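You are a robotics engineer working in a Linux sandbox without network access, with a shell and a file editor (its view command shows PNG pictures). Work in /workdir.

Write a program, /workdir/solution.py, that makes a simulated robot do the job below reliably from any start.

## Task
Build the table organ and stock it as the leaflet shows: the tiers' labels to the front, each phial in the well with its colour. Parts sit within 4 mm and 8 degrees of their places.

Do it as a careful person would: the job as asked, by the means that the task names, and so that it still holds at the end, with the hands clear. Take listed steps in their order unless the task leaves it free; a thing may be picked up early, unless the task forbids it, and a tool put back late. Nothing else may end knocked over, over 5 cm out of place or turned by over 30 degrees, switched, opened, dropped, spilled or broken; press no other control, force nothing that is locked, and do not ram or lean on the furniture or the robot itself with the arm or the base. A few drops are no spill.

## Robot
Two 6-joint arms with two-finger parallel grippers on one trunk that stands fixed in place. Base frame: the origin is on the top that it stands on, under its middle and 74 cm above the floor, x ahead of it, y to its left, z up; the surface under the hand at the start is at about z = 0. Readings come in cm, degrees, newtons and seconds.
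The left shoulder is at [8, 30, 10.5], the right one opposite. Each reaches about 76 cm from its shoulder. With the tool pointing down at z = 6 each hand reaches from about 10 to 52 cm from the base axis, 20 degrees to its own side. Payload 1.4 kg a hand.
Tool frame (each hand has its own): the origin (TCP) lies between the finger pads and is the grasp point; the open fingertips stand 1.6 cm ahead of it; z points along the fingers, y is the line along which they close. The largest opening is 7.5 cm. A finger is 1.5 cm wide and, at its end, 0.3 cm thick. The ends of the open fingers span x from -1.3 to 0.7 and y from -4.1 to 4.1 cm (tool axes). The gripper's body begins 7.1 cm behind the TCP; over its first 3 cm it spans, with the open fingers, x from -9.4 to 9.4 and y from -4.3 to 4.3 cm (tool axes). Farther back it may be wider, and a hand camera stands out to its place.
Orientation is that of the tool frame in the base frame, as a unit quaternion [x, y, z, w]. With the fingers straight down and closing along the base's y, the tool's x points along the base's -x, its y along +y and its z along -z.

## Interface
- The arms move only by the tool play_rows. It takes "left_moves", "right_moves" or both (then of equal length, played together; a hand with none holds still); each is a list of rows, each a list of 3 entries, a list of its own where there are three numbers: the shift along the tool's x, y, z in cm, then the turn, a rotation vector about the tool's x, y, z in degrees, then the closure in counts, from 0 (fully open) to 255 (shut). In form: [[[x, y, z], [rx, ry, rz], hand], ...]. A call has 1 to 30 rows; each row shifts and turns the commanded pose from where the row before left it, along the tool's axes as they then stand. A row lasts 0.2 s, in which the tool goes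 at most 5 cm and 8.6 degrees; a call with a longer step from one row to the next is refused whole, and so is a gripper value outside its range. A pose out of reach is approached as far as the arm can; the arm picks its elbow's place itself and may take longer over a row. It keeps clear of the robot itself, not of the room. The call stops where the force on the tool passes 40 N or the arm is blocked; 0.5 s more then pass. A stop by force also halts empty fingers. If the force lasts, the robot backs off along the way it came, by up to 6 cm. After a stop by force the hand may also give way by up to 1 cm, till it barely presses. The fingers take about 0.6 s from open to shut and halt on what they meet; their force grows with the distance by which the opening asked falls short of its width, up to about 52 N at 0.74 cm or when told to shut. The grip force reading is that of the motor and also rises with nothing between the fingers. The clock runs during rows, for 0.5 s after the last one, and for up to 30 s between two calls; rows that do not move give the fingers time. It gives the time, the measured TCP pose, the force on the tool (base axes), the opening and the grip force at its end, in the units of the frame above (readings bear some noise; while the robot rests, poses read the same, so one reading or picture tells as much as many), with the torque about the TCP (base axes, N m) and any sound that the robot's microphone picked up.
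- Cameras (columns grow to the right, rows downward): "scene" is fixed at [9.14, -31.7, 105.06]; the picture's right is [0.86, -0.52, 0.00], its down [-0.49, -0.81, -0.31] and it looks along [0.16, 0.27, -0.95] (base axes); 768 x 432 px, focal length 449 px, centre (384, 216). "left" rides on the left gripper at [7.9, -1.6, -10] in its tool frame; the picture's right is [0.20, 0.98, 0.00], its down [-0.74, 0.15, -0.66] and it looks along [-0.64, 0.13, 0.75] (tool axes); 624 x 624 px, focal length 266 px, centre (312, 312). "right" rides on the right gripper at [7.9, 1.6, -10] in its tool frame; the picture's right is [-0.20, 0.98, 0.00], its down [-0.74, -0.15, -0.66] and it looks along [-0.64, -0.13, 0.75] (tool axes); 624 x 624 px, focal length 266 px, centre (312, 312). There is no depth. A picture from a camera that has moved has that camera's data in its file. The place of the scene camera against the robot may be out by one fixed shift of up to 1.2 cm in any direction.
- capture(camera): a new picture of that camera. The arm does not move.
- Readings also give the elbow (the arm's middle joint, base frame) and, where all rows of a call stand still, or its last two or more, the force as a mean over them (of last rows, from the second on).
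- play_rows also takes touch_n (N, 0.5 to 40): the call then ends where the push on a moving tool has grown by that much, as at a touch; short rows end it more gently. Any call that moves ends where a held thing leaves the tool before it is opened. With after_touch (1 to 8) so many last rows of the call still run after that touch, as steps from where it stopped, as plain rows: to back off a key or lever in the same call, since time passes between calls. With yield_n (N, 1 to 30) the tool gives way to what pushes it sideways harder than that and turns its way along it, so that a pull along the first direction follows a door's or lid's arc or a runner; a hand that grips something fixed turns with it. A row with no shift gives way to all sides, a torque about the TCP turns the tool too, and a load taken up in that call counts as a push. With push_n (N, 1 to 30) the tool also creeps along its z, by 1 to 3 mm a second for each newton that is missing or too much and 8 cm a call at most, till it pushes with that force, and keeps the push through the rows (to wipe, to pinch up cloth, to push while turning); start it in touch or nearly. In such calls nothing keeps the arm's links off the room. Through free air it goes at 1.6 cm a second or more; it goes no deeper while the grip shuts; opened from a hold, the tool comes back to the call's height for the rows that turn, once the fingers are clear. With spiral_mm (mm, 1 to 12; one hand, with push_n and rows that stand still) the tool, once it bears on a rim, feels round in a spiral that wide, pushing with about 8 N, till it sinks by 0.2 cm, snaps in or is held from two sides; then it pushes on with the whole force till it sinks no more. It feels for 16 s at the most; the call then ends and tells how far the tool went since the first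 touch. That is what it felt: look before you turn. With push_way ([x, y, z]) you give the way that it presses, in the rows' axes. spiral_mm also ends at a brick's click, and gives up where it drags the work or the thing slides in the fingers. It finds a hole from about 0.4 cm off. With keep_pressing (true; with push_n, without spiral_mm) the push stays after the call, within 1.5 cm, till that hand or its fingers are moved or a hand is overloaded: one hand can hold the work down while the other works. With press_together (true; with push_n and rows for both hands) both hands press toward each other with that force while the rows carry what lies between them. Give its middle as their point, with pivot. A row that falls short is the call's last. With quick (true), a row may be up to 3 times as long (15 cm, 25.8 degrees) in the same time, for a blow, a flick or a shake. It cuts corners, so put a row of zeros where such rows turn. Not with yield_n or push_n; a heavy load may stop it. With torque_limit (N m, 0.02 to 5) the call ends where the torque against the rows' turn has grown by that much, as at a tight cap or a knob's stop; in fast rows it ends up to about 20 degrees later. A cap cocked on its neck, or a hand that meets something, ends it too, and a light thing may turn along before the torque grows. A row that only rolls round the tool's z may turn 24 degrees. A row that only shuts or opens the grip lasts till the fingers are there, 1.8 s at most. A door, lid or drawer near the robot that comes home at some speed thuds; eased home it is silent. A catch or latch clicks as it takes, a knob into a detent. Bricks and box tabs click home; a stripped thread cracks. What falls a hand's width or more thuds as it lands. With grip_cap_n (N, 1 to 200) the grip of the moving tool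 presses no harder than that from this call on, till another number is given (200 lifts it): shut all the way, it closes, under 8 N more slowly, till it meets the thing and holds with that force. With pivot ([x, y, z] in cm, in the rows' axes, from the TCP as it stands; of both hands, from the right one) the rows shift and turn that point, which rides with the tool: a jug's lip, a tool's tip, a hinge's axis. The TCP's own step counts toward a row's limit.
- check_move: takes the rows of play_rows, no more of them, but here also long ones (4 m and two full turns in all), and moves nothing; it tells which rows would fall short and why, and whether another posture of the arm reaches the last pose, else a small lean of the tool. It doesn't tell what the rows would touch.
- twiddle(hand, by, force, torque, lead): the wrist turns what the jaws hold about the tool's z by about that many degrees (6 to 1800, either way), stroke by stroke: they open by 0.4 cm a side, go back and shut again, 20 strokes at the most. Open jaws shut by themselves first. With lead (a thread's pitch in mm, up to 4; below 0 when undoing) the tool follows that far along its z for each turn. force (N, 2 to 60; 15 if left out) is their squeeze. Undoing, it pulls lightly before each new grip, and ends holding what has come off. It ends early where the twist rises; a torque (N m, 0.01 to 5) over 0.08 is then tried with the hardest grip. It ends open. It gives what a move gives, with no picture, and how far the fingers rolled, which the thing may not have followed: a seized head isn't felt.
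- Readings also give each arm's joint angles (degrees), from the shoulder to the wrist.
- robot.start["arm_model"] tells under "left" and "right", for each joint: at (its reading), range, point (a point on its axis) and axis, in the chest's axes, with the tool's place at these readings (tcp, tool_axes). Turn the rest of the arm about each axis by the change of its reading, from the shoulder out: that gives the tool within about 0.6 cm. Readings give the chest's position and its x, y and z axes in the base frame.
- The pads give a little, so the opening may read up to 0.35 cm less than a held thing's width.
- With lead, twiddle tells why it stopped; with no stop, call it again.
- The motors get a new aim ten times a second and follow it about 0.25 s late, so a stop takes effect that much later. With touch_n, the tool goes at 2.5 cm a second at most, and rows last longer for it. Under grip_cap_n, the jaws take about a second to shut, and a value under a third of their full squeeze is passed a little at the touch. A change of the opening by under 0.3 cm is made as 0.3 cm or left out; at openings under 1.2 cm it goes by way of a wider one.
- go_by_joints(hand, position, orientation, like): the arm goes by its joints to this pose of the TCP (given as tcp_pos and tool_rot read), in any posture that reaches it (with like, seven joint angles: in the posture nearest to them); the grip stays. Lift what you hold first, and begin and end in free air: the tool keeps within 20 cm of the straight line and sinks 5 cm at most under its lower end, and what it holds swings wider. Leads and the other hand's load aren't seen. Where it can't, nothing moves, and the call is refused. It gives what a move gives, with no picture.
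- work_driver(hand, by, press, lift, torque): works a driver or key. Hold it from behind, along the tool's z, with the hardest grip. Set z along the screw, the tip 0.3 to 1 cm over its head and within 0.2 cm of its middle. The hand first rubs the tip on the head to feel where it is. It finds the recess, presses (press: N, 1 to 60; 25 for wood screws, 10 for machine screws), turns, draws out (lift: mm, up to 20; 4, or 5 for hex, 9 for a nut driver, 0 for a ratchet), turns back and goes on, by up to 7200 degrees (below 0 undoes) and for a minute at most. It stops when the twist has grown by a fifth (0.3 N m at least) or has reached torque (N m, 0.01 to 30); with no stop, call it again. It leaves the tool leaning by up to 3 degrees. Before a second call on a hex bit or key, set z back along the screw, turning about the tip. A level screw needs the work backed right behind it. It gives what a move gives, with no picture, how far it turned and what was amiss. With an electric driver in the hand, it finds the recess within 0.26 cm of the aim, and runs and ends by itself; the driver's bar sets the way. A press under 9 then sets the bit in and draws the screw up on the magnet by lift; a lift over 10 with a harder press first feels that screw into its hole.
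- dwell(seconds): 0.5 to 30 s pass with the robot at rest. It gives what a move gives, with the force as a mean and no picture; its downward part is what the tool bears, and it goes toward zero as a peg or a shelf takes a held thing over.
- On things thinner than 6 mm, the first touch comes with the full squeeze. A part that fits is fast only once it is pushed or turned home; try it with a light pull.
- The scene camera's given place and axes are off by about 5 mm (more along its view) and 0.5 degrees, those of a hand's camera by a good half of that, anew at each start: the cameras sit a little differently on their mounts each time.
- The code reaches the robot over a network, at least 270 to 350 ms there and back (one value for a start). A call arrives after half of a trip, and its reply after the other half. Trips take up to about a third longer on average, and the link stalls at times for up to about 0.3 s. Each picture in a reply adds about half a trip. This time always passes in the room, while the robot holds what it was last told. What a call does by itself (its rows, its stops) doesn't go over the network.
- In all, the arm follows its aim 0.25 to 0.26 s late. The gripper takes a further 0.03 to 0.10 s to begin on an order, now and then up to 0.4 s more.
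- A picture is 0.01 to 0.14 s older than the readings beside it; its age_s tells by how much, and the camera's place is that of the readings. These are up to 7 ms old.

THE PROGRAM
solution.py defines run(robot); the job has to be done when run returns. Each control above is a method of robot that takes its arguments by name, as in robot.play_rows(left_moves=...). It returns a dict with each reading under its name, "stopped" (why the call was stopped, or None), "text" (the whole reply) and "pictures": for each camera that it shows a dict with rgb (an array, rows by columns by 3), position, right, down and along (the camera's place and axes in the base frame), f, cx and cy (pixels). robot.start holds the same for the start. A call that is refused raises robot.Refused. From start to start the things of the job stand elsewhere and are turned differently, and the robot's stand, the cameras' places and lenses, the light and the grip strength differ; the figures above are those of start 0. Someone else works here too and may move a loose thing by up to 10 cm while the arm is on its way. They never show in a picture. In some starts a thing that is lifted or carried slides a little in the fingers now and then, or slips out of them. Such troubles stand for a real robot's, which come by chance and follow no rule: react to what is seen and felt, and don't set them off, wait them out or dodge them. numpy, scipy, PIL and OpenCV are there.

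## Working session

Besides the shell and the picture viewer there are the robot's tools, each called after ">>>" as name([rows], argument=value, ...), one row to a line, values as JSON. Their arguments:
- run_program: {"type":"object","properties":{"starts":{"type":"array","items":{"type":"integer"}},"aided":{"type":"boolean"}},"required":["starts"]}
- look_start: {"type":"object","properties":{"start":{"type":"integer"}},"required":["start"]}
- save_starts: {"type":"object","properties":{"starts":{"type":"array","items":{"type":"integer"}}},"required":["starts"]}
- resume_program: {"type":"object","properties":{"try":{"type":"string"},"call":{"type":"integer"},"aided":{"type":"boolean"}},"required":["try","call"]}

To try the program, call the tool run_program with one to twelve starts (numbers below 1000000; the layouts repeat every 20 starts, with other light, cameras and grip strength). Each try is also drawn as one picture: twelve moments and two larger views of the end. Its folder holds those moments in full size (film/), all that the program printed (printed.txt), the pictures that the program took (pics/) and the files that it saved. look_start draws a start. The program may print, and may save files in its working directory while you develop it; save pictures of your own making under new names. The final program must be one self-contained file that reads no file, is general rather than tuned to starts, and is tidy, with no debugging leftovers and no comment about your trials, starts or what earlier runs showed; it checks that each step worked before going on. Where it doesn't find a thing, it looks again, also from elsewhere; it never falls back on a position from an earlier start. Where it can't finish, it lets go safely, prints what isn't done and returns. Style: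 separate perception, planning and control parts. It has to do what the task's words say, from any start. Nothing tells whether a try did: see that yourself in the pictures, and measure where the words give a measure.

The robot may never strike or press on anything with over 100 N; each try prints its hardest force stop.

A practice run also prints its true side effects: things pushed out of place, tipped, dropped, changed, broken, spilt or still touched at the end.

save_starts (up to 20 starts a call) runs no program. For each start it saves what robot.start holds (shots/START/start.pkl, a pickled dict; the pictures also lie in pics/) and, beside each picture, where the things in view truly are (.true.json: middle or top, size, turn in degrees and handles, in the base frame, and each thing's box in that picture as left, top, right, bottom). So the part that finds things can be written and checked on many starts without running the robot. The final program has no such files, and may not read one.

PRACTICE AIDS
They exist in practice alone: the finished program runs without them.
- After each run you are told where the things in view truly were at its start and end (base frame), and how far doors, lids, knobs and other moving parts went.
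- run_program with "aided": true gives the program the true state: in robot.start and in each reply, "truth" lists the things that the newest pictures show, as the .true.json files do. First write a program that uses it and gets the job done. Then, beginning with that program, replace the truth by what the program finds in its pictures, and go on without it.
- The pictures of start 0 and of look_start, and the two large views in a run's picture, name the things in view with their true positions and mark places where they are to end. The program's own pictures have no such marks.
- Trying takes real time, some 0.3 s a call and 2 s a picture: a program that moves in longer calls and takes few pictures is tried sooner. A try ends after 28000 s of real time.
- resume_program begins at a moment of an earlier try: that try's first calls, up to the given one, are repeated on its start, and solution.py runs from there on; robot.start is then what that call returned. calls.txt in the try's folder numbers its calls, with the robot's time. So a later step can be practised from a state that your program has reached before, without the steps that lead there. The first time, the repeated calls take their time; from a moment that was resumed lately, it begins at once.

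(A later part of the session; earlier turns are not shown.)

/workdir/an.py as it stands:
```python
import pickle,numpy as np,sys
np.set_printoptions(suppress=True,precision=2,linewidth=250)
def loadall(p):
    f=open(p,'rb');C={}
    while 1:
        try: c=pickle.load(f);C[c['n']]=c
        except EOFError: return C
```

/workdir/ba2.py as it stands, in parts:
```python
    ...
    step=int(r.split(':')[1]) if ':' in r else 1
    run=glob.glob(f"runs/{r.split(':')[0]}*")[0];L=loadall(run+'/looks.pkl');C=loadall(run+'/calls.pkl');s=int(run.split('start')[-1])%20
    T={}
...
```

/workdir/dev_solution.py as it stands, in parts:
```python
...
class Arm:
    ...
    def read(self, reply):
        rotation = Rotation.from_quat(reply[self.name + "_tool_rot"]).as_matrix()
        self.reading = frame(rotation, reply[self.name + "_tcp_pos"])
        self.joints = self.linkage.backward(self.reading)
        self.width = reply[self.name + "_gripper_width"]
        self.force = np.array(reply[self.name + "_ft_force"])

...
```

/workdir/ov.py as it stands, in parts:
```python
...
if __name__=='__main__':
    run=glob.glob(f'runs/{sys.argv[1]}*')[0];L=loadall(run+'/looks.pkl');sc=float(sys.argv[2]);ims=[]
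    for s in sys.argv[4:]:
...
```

View /workdir/runs/011_start0/film.png

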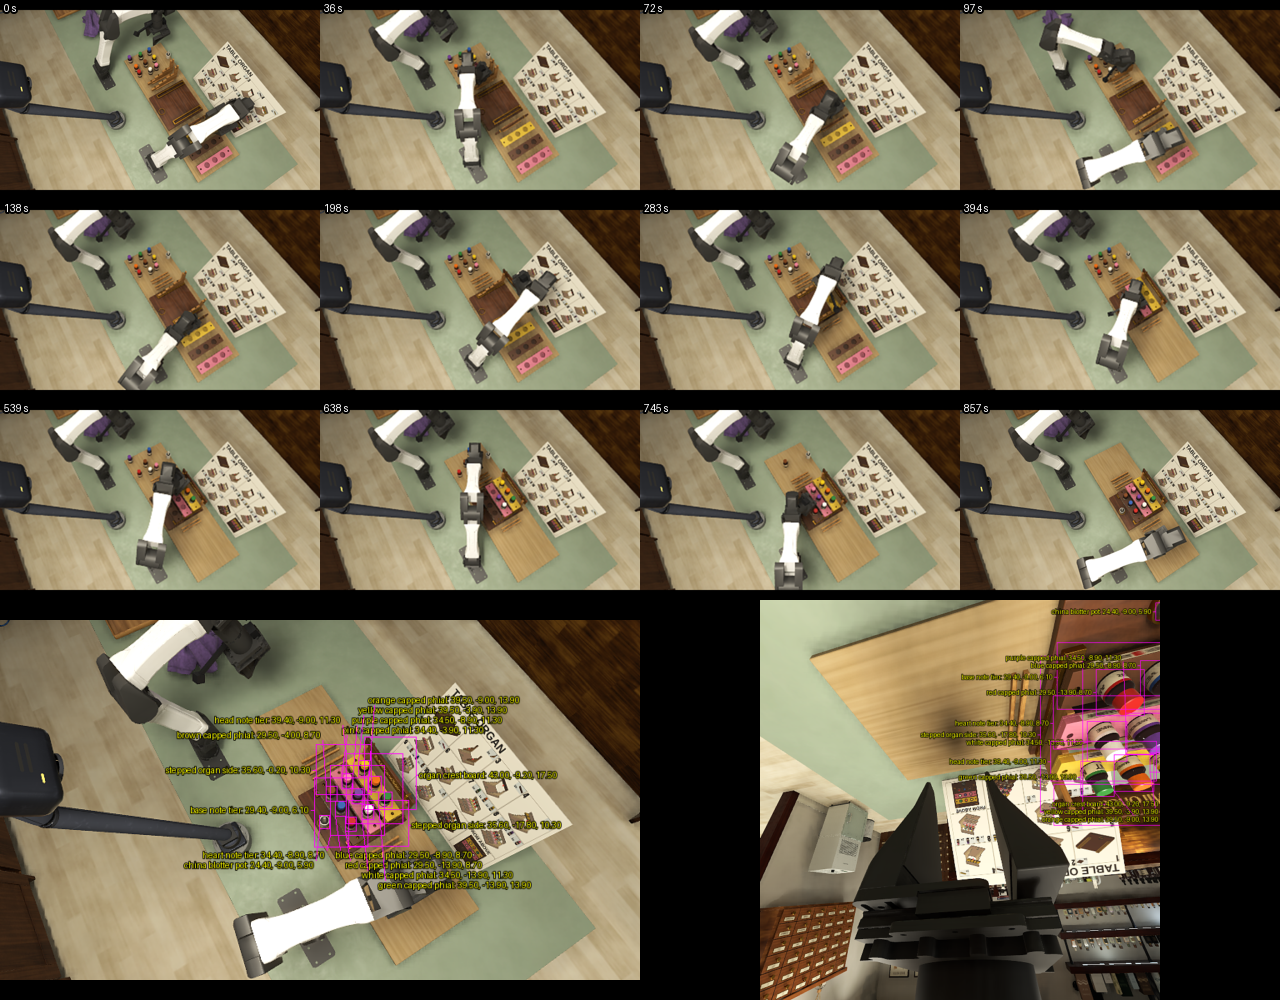

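```bash
cd /workdir; sed -n '/MOVE right side/,/MOVE orange/p' runs/011_start0/log.txt | grep -v -E "look|SAVE|width" | cut -c1-110; grep -E "MOVE|placed|hover|push" runs/011_start0/log.txt | sed -n '/MOVE orange/,$p' | cut -c1-70
```

```text
 23 MOVE right side right 2.3 1.0 True tilt 45
 30   before grip [-0.01  0.01 -0.01]
 34   in hand [ 0.03 -0.04 -0.05] [ 0.01 -0.17  0.14] 0.94
 42   hover (0, 0) [-0.34  0.03  2.44 -0.37  0.04  1.5 ] [0.02 3.16 0.04] [-0.1  0.4 -0.5]
 43   entry [-0.36  0.03  1.54 -0.39  0.01  0.58] [ 0.06  3.27 -0.07] [ 0.6  0.8 -0.1]
 44     push False [0.17 0.02 0.13] [-3.  -0.1 -1.6]
 45     push False [ 0.13 -0.    0.11] [-1.8 -0.5 -0.4]
 46     push False [ 0.13 -0.    0.1 ] [-0.3  1.  -0.4]
 46   entry [ 0.07 -0.08  1.51  0.04  0.04  0.55] [-0.    3.26  0.4 ] [-0.3  1.  -0.4]
 47   entry [0.07 0.04 0.73 0.07 0.14 0.57] [0.28 0.54 0.35] [ 1.3  0.6 -0.5]
 48   entered [-0.01 -0.02  0.7  -0.01  0.09  0.51] [0.09 0.64 0.36] [ 1.3  0.6 -0.5]
 49     push False [-0.05  0.08 -0.13] [-2.4 -0.2  3.2]
 50     push False [ 0.01 -0.04 -0.13] [-2.5 -1.3  5.3]
 52   down [ 0.08 -0.02  0.02  0.08 -0.02 -0.01] [-0.12  0.1   0.01] [-7.  -1.6  8.5]
 55   placed [ 0.04 -0.02  0.04] [-0.39  0.04  0.18]
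 55 MOVE left side left 1.1 1.0 True tilt 35
 63   before grip [ 0.05  0.05 -0.02]
 67   in hand [-0.14  0.   -0.01] [ 0.3  -0.55 -0.01] 0.94
 72   hover (0, 0) [-0.3  -0.02  2.42 -0.33 -0.    1.49] [-0.04  3.12  0.06] [ 0.4 -1.7 -0.1]
 73     push False [ 0.02  0.02 -0.09] [ 0.8 -0.4 -0.6]
 74   entry [-0.33  0.02  1.45 -0.35  0.04  0.57] [-0.04  2.98  0.06] [-1.  -0.3 -0.1]
 75   entry [ 0.16 -0.07  1.63  0.13 -0.06  0.74] [-0.05  2.98  0.06] [-1.9  2.2 -1. ]
 76   entry [ 0.05 -0.03  0.65  0.04 -0.17  0.44] [-0.04  0.72 -0.47] [ 1.7 -2.7 -0.4]
 77   entered [ 0.04  0.03  0.62  0.04 -0.08  0.39] [ 0.04  0.78 -0.36] [ 1.7 -2.7 -0.4]
 78     push False [-0.03 -0.05 -0.17] [-2.9  2.1  0.2]
 79     push True [-0.02 -0.08 -0.14] [ 1.4 -1.2  3.2]
 80     push False [-0.07 -0.   -0.09] [-1.2  0.7  4.9]
 81   down [ 0.13  0.05 -0.06  0.13  0.07  0.04] [ 0.99 -0.34  0.06] [-1.2  0.7  4.9]
 84   placed [0.08 0.01 0.01] [ 0.25 -0.31 -0.04]
 84 MOVE crest right 7.1 0.8 True tilt 50
 93   before grip [0.06 0.05 0.07]
 97   in hand [-0.09 -0.05  0.  ] [ 0.07 -0.17 -0.03] 0.7
105   hover (0, 0) [0.31 0.06 2.82 0.3  0.06 2.81] [-0.03 -5.96  0.02] [-2.8  0.  -3. ]
106     push False [-0.04  0.   -0.12] [2.1 1.  2.3]
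107     push False [-0.03  0.01 -0.1 ] [0.7 1.1 4. ]
108   entry [0.41 0.04 2.39 0.4  0.04 2.42] [ 0.08 -6.22 -0.01] [1.9 0.7 4.6]
109     push False [-0.42 -0.03 -0.23] [ 1.4 -0.1  3.9]
110     push False [-0.24 -0.11 -0.16] [ 1.8 -0.9  5.3]
111     push False [-0.16 -0.11 -0.12] [1.2 0.6 5.3]
111   entry [-0.03  0.12  2.23 -0.11  0.12  2.28] [ 0.15 -6.43  0.26] [1.2 0.6 5.3]
112   entry [-0.07  0.01  1.66 -0.06  0.01  1.58] [-0.28 -0.18 -0.04] [-1.1  0.2  2.8]
113   entered [ 0.02 -0.2   2.57 -0.04 -0.26  1.04] [-4.99 -0.43  0.2 ] [-1.1  0.2  2.8]
114     push True [ 0.02 -0.52 -1.38] [-0.8 -0.7 -1. ]
115     push True [-0.06 -0.49 -1.32] [-1.3  0.4 -0.6]
116     push True [-0.07 -0.57 -1.38] [-2.4  0.2 -0.5]
117   down [ 0.17  0.71  0.82 -0.02  0.7   1.49] [ 2.17 -0.68  0.61] [-2.4  0.2 -0.5]
124   hover (0, 0) [0.02 0.03 2.73 0.11 0.03 2.74] [ 0.03 -5.19 -0.3 ] [-1.6  0.8 -0.4]
125     push False [ 0.08 -0.12 -0.26] [-2.2  0.   1.2]
126     push False [ 0.07 -0.2  -0.12] [ 0.4 -0.3  2.7]
127     push False [ 0.06 -0.17 -0.13] [-0.1  0.4  2.9]
127   entry [0.24 0.21 2.34 0.2  0.21 2.58] [ 0.79 -5.73  0.06] [-0.1  0.4  2.9]
128     push False [-0.22 -0.27 -0.32] [1.9 0.4 4.7]
129     push False [-0.26 -0.16 -0.28] [ 1.8 -0.1  5.4]
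130     push False [-0.1  -0.17 -0.29] [ 0.5 -0.7  5.3]
130   entry [-0.1   0.2   2.34 -0.12  0.2   2.51] [ 0.54 -6.71  0.03] [ 0.5 -0.7  5.3]
131   entry [ 0.47 -0.57  1.75  0.29 -0.58  1.15] [-1.94 -2.38  0.63] [-0.7  1.   4.7]
132   entered [ 0.35 -0.68  3.22  0.08 -0.96  0.15] [-10.02  -2.08   1.09] [-0.7  1.   4.7]
133     push True [-0.07  0.17 -1.58] [-1.6  0.2 -1.4]
134     push True [-0.   -0.16 -1.65] [-1.2  0.5 -1.1]
135     push True [ 0.04 -0.16 -1.49] [-2.6 -0.5 -2.7]
136   down [ 0.22 -0.24  2.18  0.05 -0.39 -0.11] [-7.44 -1.81  0.66] [-2.6 -0.5 -2.7]
141   hover (0.13, 0) [0.38 0.   2.81 0.42 0.   2.71] [-0.32 -6.31 -0.1 ] [ 1.   0.7 -0.5]
142     push False [ 0.01  0.02 -0.15] [1.3 0.2 0.6]
143   entry [0.52 0.01 2.31 0.44 0.01 2.32] [ 0.07 -5.88  0.26] [-1.7  0.9 -1.9]
144   entry [-0.12 -0.04  2.13 -0.14 -0.04  2.14] [ 0.04 -6.05  0.07] [ 2.5 -0.8  0.5]
145     push False [ 0.06 -0.09 -0.19] [-4.   0.5  0.5]
146     push False [ 0.02  0.01 -0.2 ] [ 0.8 -0.2  3.4]
147     push False [ 0.06 -0.11 -0.18] [ 0.4 -0.3  5.3]
147   entry [-0.02  0.14  1.93 -0.08  0.14  2.1 ] [0.56 0.39 0.2 ] [ 0.4 -0.3  5.3]
148   entered [ 0.02  0.1   2.4  -0.03  0.1   2.17] [-0.75  0.58  0.17] [ 0.4 -0.3  5.3]
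149     push True [ 0.03 -0.29 -2.59] [-3.8  0.6 -0.8]
150     push True [-0.15 -0.28 -2.6 ] [0.3 1.  0. ]
151     push True [-0.1  -0.29 -2.63] [-1.4 -0.3 -1.2]
152   down [0.05 0.32 2.43 0.03 0.32 2.54] [ 0.37 -0.03  0.09] [-1.4 -0.3 -1.2]
156   hover (-0.13, 0) [ 0.2  -0.03  2.78  0.19 -0.03  2.66] [-0.39 -5.56  0.05] [ 1.7 -1.1  0.6]
157     push False [-0.08 -0.11 -0.08] [ 2.9 -0.9  1. ]
158   entry [0.11 0.02 2.33 0.09 0.02 2.37] [ 0.13 -5.85  0.06] [-1.3  0.7 -1.1]
159     push False [-0.26  0.03 -0.18] [3.  0.9 3.2]
160     push False [-0.12  0.02  0.04] [-1.   0.3 -0.7]
161   entry [-0.3  -0.01  2.11 -0.23 -0.01  2.06] [-0.16 -6.53 -0.21] [ 3.   0.2 -0.1]
162   entry [-0.34 -0.07  1.75 -0.34 -0.07  1.68] [-0.2   0.18  0.01] [ 2.9 -0.3  0.5]
163   entered [-0.28 -0.08  1.73 -0.19 -0.08  1.68] [-0.17  0.22 -0.31] [ 2.9 -0.3  0.5]
164     push True [ 0.18 -0.16 -1.18] [ 3.  -1.2 -1. ]
165     push False [ 0.1   0.08 -0.11] [2.7 0.  0.6]
166     push False [ 0.1   0.05 -0.09] [ 3.6 -0.1  0.7]
167   down [-0.16 -0.02 -0.06 -0.08 -0.02 -0.06] [-0.    0.61 -0.27] [ 3.6 -0.1  0.7]
170   placed [-0.1   0.17 -0.08] [ 0.29  0.99 -0.42]
170 MOVE head right 6.0 1.1 True tilt 15
177   before grip [ 0.05 -0.04 -0.07]
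181   in hand [-0.03 -0.14  0.02] [ 0.84  0.1  -0.21] 0.79
189   hover (0, 0) [ 0.02 -0.03  1.73  0.03 -0.03  1.75] [ 0.07 -0.   -0.01] [ 0.3  0.4 -1.1]
190     push False [-0.01  0.08 -0.16] [ 0.3 -0.1 -0.1]
191   entry [-0.03  0.01  0.82 -0.08  0.01  0.77] [-0.17  0.05  0.16] [ 0.4  0.1 -0.7]
192   entered [0.05 0.02 0.82 0.   0.02 0.77] [-0.16 -0.03  0.14] [ 0.4  0.1 -0.7]
193     push False [-0.02 -0.1  -0.16] [ 1.1 -0.3  3. ]
194     push False [ 0.   -0.07 -0.11] [1.5 1.8 5.2]
196   down [ 0.02  0.   -0.04  0.02  0.    0.02] [ 0.22 -0.33  0.  ] [1.2 0.6 7.6]
199   placed [ 0.01 -0.   -0.02] [ 0.07  0.49 -0.14]
199 MOVE heart right 2.5 2.6 True tilt 20
208   before grip [-0.05  0.07 -0.01]
212   in hand [ 0.1  -0.01 -0.04] [-0.03  0.3   0.12] 2.07
221   hover (0, 0) [-0.08  0.05  1.74 -0.1   0.05  1.76] [ 0.06 -0.01  0.05] [ 1.2  0.9 -0.1]
222     push False [-0.   -0.   -0.13] [ 0.9  0.6 -0.5]
223   entry [-0.    0.02  0.88 -0.01  0.02  0.86] [-0.05 -0.01  0.03] [ 0.7  0.9 -0.2]
224   entered [ 0.02  0.02  0.87 -0.    0.02  0.87] [-0.01  0.1   0.07] [ 0.7  0.9 -0.2]
225     push True [-0.03  0.01 -0.21] [-1.6 -1.   0.7]
226     push True [-0.07  0.04 -0.2 ] [-1.8 -0.6 -1. ]
227     push False [-0.05 -0.03 -0.16] [-1.7 -2.4  4.3]
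228   down [0.04 0.04 0.03 0.04 0.04 0.04] [0.02 0.23 0.  ] [-1.7 -2.4  4.3]
231   placed [-0.01  0.05  0.03] [ 0.01 -0.14  0.14]
231 MOVE base right 2.6 2.6 True tilt 20
240   before grip [ 0.07  0.01 -0.01]
244   in hand [ 0.05 -0.01 -0.04] [-0.15 -0.17  0.01] 2.07
250   hover (0, 0) [-0.03 -0.03  1.67 -0.02 -0.03  1.66] [-0.02 -0.1  -0.05] [ 0.7  0.9 -0.9]
251     push False [-0.04  0.01 -0.17] [-0.1 -0.7 -1.4]
252   entry [-0.06  0.04  0.83 -0.04  0.04  0.82] [-0.02  0.03 -0.05] [ 1.1  0.4 -0.8]
253   entered [-0.08 -0.01  0.81 -0.02 -0.01  0.77] [-0.11  0.07 -0.2 ] [ 1.1  0.4 -0.8]
254     push False [ 0.   -0.02 -0.13] [-0.6  0.8  4.3]
255     push False [-0.03  0.04 -0.1 ] [-1.5  0.7  6.7]
257   down [ 0.02  0.01 -0.02  0.06  0.01 -0.03] [-0.02 -0.24 -0.15] [-1.8 -0.6  8.7]
260   placed [-0.    0.03  0.02] [-0.11 -0.38 -0.26]
260 MOVE green right 7.2 2.7 True tilt 55
268   before grip [ 0.08  0.03 -0.04]
272   in hand [-0.07 -0.05  0.04] [ 0.19 -0.24 -0.22] 2.56
277   hover (0, 0) [-0.   -0.05  1.54] [ 0.1   0.12 -0.3 ] [-0.1 -1.   0.5]
278   entry [0.03 0.05 0.71] [ 0.21 -0.11 -0.15] [-0.4 -0.5  0.2]
279   entered [0.07 0.   0.74] [ 0.33 -0.26 -0.24] [-0.4 -0.5  0.2]
280     push False [-0.13 -0.11 -0.19] [-1.1  0.4  2.8]
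281     push False [-0.16 -0.04 -0.19] [-1.  -0.2 -1.1]
282     push False [-0.08 -0.08 -0.2 ] [1.2 0.  2. ]
283   down [0.09 0.06 0.05] [-0.35  0.08  0.12] [1.2 0.  2. ]
286   placed [0.17 0.06 0.01] [-0.01  0.62  0.  ]
286 MOVE orange right 3.1 2.7 True tilt 35
286 MOVE orange right 3.1 2.7 True tilt 35
306   hover (0, 0) [-0.   -0.02  1.48] [-0.18  0.13 -0.03] [-0.9 -0.9 
307     push False [-0.   -0.01 -0.08] [-2.1 -2.5 -1.9]
310     push False [-0.09 -0.   -0.14] [ 0.  -0.1 -0.1]
311     push False [-0.08  0.03 -0.11] [-1.2 -0.9  0.7]
312     push False [-0.05 -0.03 -0.08] [-1.5 -1.3  3.2]
316   placed [ 0.12 -0.01  0.07] [-0.33 -1.3  -0.  ]
316 MOVE yellow right 3.7 2.7 True tilt 45
338   hover (0, 0) [ 0.04 -0.08  1.37] [-0.07 -0.12  0.34] [1.1 2.  0.
339     push False [ 0.03  0.03 -0.14] [-0.2 -0.3  0.1]
342     push False [ 0.03 -0.11 -0.18] [0.5 0.2 1.4]
343     push False [-0.13 -0.02 -0.15] [-2.3 -1.7  2.3]
344     push False [-0.12 -0.02 -0.12] [-1.1 -0.1  6.8]
348   placed [0.24 0.14 0.07] [ 0.56 -2.14  0.  ]
348 MOVE white right 2.5 2.7 True tilt 30
364   hover (0, 0) [-0.01 -0.02  1.51] [-0.1  -0.13  0.17] [1.9 1.  1.
367     push False [-0.01  0.01 -0.21] [-1.  -0.8  4.7]
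368     push False [ 0.06 -0.08 -0.13] [-2.3 -1.2  8.7]
369     push False [-0.05  0.03 -0.12] [-2.8 -1.1 10.4]
373   placed [0.04 0.03 0.12] [ 0.23 -1.35  0.  ]
373 MOVE purple right 6.6 2.7 True tilt 60
391   hover (0, 0) [ 0.   -0.03  1.52] [-0.27  0.07 -0.21] [-0.4  0.5 
392     push False [ 0.01  0.   -0.12] [-0.5  0.6  0.7]
395     push True [-0.1 -0.  -0.2] [0.2 0.  1.7]
396     push False [-0.02 -0.1  -0.14] [-2.4 -2.6  3.4]
397     push True [-0.   -0.12 -0.16] [-1.8 -1.1  1.6]
401   placed [0.07 0.06 0.09] [ 0.52 -1.65  0.  ]
401 MOVE pink right 3.1 2.7 True tilt 35
418   hover (0, 0) [0.02 0.03 1.48] [-0.08  0.13  0.08] [ 0.7  0.6 -1.
421     push False [ 0.03 -0.01 -0.13] [-0.2 -1.   1.3]
422     push False [-0.09  0.03 -0.12] [-3.  -1.7  2.2]
423     push False [-0.09  0.03 -0.11] [-0.5  0.2  5.7]
427   placed [0.01 0.07 0.  ] [-0.19 -0.35  0.  ]
427 MOVE red right 2.2 2.7 True tilt 30
446   hover (0, 0) [-0.04 -0.02  1.47] [ 0.09 -0.02  0.05] [-0.3 -0.4 
449     push True [ 0.05 -0.04 -0.29] [-0.9 -0.3 -0.4]
450     push True [ 0.02 -0.08 -0.26] [-0.5 -1.   1.9]
451     push True [-0.01 -0.03 -0.29] [-0.2  0.8  1.6]
455   placed [-0.01  0.07  0.14] [0.55 0.36 0.  ]
455 MOVE blue right 6.3 2.7 True tilt 55
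473   hover (0, 0) [-0.02 -0.01  1.51] [-0.22 -0.2  -0.19] [ 0.2 -1.4 
474     push True [-0.16  0.02 -0.35] [-2.2 -0.2  2.3]
477     push False [-0.1   0.04 -0.18] [0.1 0.2 1.7]
478     push False [-0.1  -0.04 -0.15] [-1.6 -1.6  5.1]
479     push False [-0.11 -0.06 -0.13] [-1.5 -2.8  3.6]
483   placed [0.2  0.09 0.1 ] [ 0.14 -1.82  0.  ]
483 MOVE brown right 3.8 2.7 True tilt 40
503   hover (0, 0) [-0.02  0.03  1.5 ] [ 0.05 -0.12 -0.22] [-1.  -0.4 
506     push True [-0.07  0.09 -0.22] [0.2 1.4 2.3]
507     push False [ 0.04  0.04 -0.15] [-1.4  0.3  4.2]
508     push False [-0.05  0.09 -0.13] [-2.1 -1.   8. ]
512   placed [0.14 0.03 0.06] [ 0.57 -0.15  0.  ]
512 MOVE pot right 5.9 2.8 True tilt 50
532   hover (0, 0) [ 0.06 -0.    1.14] [-0.07 -0.29 -0.12] [ 0.3 -0.6 
533     push True [-0.06 -0.01 -0.45] [-1.6 -0.1  0.8]
534     push True [-0.07  0.   -0.43] [-3.1 -2.4  1.8]
535     push True [-0.07  0.03 -0.43] [-0.1  0.9  1.2]
539   hover (0, 0) [-0.    0.02  1.25] [-0.04  0.01  0.22] [-1.2 -0.7 
542     push True [ 0.06  0.05 -0.19] [-2.3 -0.8  4.5]
543     push True [ 0.09  0.01 -0.18] [0.5 0.2 0.4]
544     push True [ 0.06  0.   -0.19] [-1.2 -1.  -0.8]
548   placed [-0.14  0.03  0.07] [-0.24  0.43  0.  ]
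```

```bash
cd /workdir; cat > tr.py <<'E'
# tr.py run from to words...
from an import *
import glob
C=loadall(glob.glob(f'runs/{sys.argv[1]}*')[0]+'/calls.pkl')
for n,c in C.items():
    if int(sys.argv[2])<=n<=int(sys.argv[3]):
        r=c['reply'];print(n,c['arm'][0],r[c['arm']+'_tcp_pos'],r[c['arm']+'_gripper_width'],' '.join(f"{t['name'].split()[-2][:3]} {t['centre']} {t['foot_top_z']} {t['yaw']:.0f}/{t['tilt']}".replace(', ',',') for t in r.get('truth',[]) if any(w in t['name'] for w in sys.argv[4:])))
E
python tr.py 011 104 116 side crest; python tr.py 011 141 169 side crest; python ov.py 011 1.5 3 113 163 170
```

```text
104 r [43.25, -8.65, 21.37] 0.7 org [35.6,-17.8,10.3] [2.8,17.8] -90/0 org [35.6,-0.2,10.3] [2.8,17.8] -90/0 cre [43.1,-9.0,20.3] [18.0,22.6] 90/6
105 r [43.2, -8.68, 21.41] 0.7 org [35.6,-17.8,10.3] [2.8,17.8] -90/0 org [35.6,-0.2,10.3] [2.8,17.8] -90/0 cre [43.1,-9.0,20.4] [18.1,22.7] 90/6
106 r [43.24, -8.74, 21.04] 0.7 org [35.6,-17.8,10.3] [2.8,17.8] -90/0 org [35.6,-0.2,10.3] [2.8,17.8] -90/0 cre [43.1,-9.0,20.0] [17.7,22.3] 90/6
107 r [43.23, -8.75, 21.03] 0.7 org [35.6,-17.8,10.3] [2.8,17.8] -90/0 org [35.6,-0.2,10.3] [2.8,17.8] -90/0 cre [43.1,-9.0,20.0] [17.7,22.3] 90/7
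108 r [43.29, -8.7, 21.0] 0.7 org [35.6,-17.8,10.3] [2.8,17.9] -90/0 org [35.6,-0.2,10.3] [2.8,17.8] -90/0 cre [43.1,-9.0,20.0] [17.7,22.3] 90/7
109 r [43.07, -8.7, 20.96] 0.7 org [35.6,-17.8,10.3] [2.8,17.8] -90/0 org [35.6,-0.2,10.3] [2.8,17.8] -90/0 cre [43.0,-9.0,20.0] [17.7,22.3] 90/8
110 r [42.9, -8.62, 20.9] 0.7 org [35.6,-17.8,10.3] [2.8,17.8] -90/0 org [35.6,-0.2,10.3] [2.8,17.8] -90/0 cre [42.9,-8.9,19.9] [17.7,22.2] 91/8
111 r [42.81, -8.62, 20.85] 0.7 org [35.6,-17.8,10.3] [2.8,17.8] -90/0 org [35.6,-0.2,10.3] [2.8,17.8] -90/0 cre [42.7,-8.9,19.9] [17.6,22.2] 91/7
112 r [43.14, -8.71, 20.18] 0.72 org [35.6,-17.9,10.3] [2.8,17.8] -90/1 org [35.5,-0.2,10.3] [2.8,17.8] -90/0 cre [42.9,-9.0,19.3] [16.3,22.4] 91/5
114 r [43.15, -8.22, 19.61] 0.72 org [35.6,-17.8,10.3] [2.8,17.8] -90/0 org [35.5,-0.1,10.3] [2.8,17.8] -90/1 cre [42.9,-8.6,18.9] [15.3,22.4] 91/8
115 r [43.23, -8.25, 19.55] 0.72 org [35.6,-17.8,10.3] [2.8,17.8] -90/0 org [35.5,-0.1,10.3] [2.8,17.8] -90/1 cre [42.9,-8.6,18.8] [15.2,22.4] 91/8
116 r [43.24, -8.17, 19.61] 0.72 org [35.6,-17.8,10.3] [2.8,17.8] -90/0 org [35.5,-0.1,10.3] [2.8,17.8] -90/1 cre [43.0,-8.5,18.9] [15.2,22.5] 91/8
141 r [43.27, -8.87, 21.25] 0.72 org [35.6,-17.8,10.3] [2.8,17.8] -90/0 org [35.6,-0.2,10.3] [2.8,17.8] -90/0 cre [43.0,-9.2,20.6] [18.1,23.1] 90/6
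142 r [43.31, -8.91, 20.97] 0.72 org [35.6,-17.8,10.3] [2.8,17.8] -90/0 org [35.6,-0.2,10.3] [2.8,17.8] -90/0 cre [43.0,-9.2,20.3] [17.9,22.7] 90/6
143 r [43.37, -8.88, 20.8] 0.72 org [35.6,-17.8,10.3] [2.8,17.8] -90/0 org [35.6,-0.2,10.3] [2.8,17.8] -90/0 cre [43.1,-9.2,20.1] [17.7,22.6] 90/6
144 r [42.76, -8.93, 20.62] 0.72 org [35.6,-17.8,10.3] [2.8,17.8] -90/0 org [35.6,-0.2,10.3] [2.8,17.8] -90/0 cre [42.6,-9.4,19.9] [17.5,22.4] 89/6
145 r [43.17, -8.79, 20.49] 0.72 org [35.6,-17.7,10.3] [2.8,17.8] -90/1 org [35.5,-0.2,10.3] [2.8,17.8] -90/0 cre [42.9,-9.1,19.9] [17.6,22.2] 90/1
146 r [43.21, -8.89, 20.49] 0.72 org [35.6,-17.8,10.3] [2.8,17.8] -90/0 org [35.5,-0.2,10.3] [2.8,17.8] -90/0 cre [42.9,-9.2,19.9] [17.6,22.2] 90/0
147 r [43.17, -8.77, 20.47] 0.72 org [35.6,-17.8,10.3] [2.8,17.8] -90/0 org [35.5,-0.2,10.3] [2.8,17.8] -90/0 cre [42.9,-9.1,19.9] [17.6,22.2] 90/1
149 r [43.11, -8.61, 20.63] 0.72 org [35.6,-17.7,10.3] [2.8,17.8] -90/1 org [35.5,-0.2,10.3] [2.8,17.8] -90/0 cre [42.8,-9.0,20.1] [17.8,22.4] 90/1
150 r [43.3, -8.62, 20.64] 0.72 org [35.6,-17.8,10.3] [2.8,17.8] -90/0 org [35.5,-0.2,10.3] [2.8,17.8] -90/0 cre [43.0,-8.9,20.1] [17.8,22.3] 90/1
151 r [43.25, -8.61, 20.67] 0.72 org [35.6,-17.8,10.3] [2.8,17.8] -90/0 org [35.5,-0.2,10.3] [2.8,17.8] -90/0 cre [43.0,-8.9,20.1] [17.9,22.3] 90/1
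153 r [43.17, -8.62, 21.26] 0.72 org [35.6,-17.8,10.3] [2.8,17.8] -90/0 org [35.5,-0.2,10.3] [2.8,17.8] -90/0 cre [42.9,-9.0,20.7] [18.4,22.9] 90/1
155 r [43.15, -8.87, 20.99] 0.72 org [35.6,-17.8,10.3] [2.8,17.8] -90/0 org [35.5,-0.2,10.3] [2.8,17.8] -90/0 cre [42.9,-9.2,20.3] [18.0,22.7] 90/5
156 r [43.16, -8.91, 20.97] 0.72 org [35.6,-17.8,10.3] [2.8,17.8] -90/0 org [35.5,-0.2,10.3] [2.8,17.8] -90/0 cre [43.0,-9.3,20.3] [17.9,22.7] 90/7
157 r [43.2, -8.79, 20.66] 0.72 org [35.6,-17.8,10.3] [2.8,17.8] -90/0 org [35.5,-0.2,10.3] [2.8,17.8] -90/0 cre [43.0,-9.2,20.0] [17.7,22.3] 90/8
158 r [43.05, -8.89, 20.6] 0.72 org [35.6,-17.8,10.3] [2.8,17.8] -90/0 org [35.5,-0.2,10.3] [2.8,17.8] -90/0 cre [42.8,-9.2,20.0] [17.7,22.3] 90/7
159 r [42.83, -8.93, 20.56] 0.72 org [35.6,-17.8,10.3] [2.8,17.8] -90/0 org [35.5,-0.2,10.3] [2.8,17.8] -90/0 cre [42.6,-9.3,19.9] [17.6,22.2] 90/8
160 r [42.69, -8.92, 20.34] 0.72 org [35.5,-17.8,10.3] [2.8,17.8] -90/0 org [35.5,-0.2,10.3] [2.8,17.8] -90/0 cre [42.6,-9.4,19.7] [17.4,22.1] 90/8
161 r [42.66, -8.9, 20.34] 0.72 org [35.5,-17.8,10.3] [2.8,17.8] -90/0 org [35.5,-0.2,10.3] [2.8,17.8] -90/0 cre [42.6,-9.4,19.7] [17.3,22.0] 90/8
162 r [42.91, -8.95, 19.93] 0.72 org [35.5,-17.8,10.3] [2.8,17.8] -90/0 org [35.5,-0.2,10.3] [2.8,17.8] -90/0 cre [42.8,-9.4,19.3] [17.0,21.6] 90/1
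164 r [42.95, -8.71, 19.26] 0.72 org [35.5,-17.9,10.3] [2.8,17.8] -90/0 org [35.4,-0.1,10.4] [2.8,18.0] -90/1 cre [42.8,-9.2,18.7] [16.4,20.9] 91/1
165 r [43.03, -8.95, 18.18] 0.72 org [35.5,-18.0,10.3] [2.8,17.8] -90/1 org [35.5,-0.2,10.3] [2.8,17.8] -90/0 cre [42.9,-9.4,17.6] [15.3,19.9] 90/1
166 r [43.03, -8.92, 18.16] 0.72 org [35.5,-17.9,10.3] [2.8,17.8] -90/1 org [35.5,-0.2,10.3] [2.8,17.8] -90/0 cre [42.9,-9.4,17.6] [15.3,19.8] 90/1
168 r [42.97, -8.88, 18.08] 2.62 org [35.5,-17.9,10.3] [2.8,17.8] -90/1 org [35.5,-0.1,10.3] [2.8,17.8] -90/0 cre [42.9,-9.3,17.5] [15.3,19.7] 90/0
169 r [42.94, -10.16, 21.01] 2.62 org [35.5,-17.9,10.3] [2.8,17.8] -90/0 org [35.5,-0.1,10.3] [2.8,17.8] -90/1 cre [42.9,-9.3,17.5] [15.3,19.7] 90/0
```

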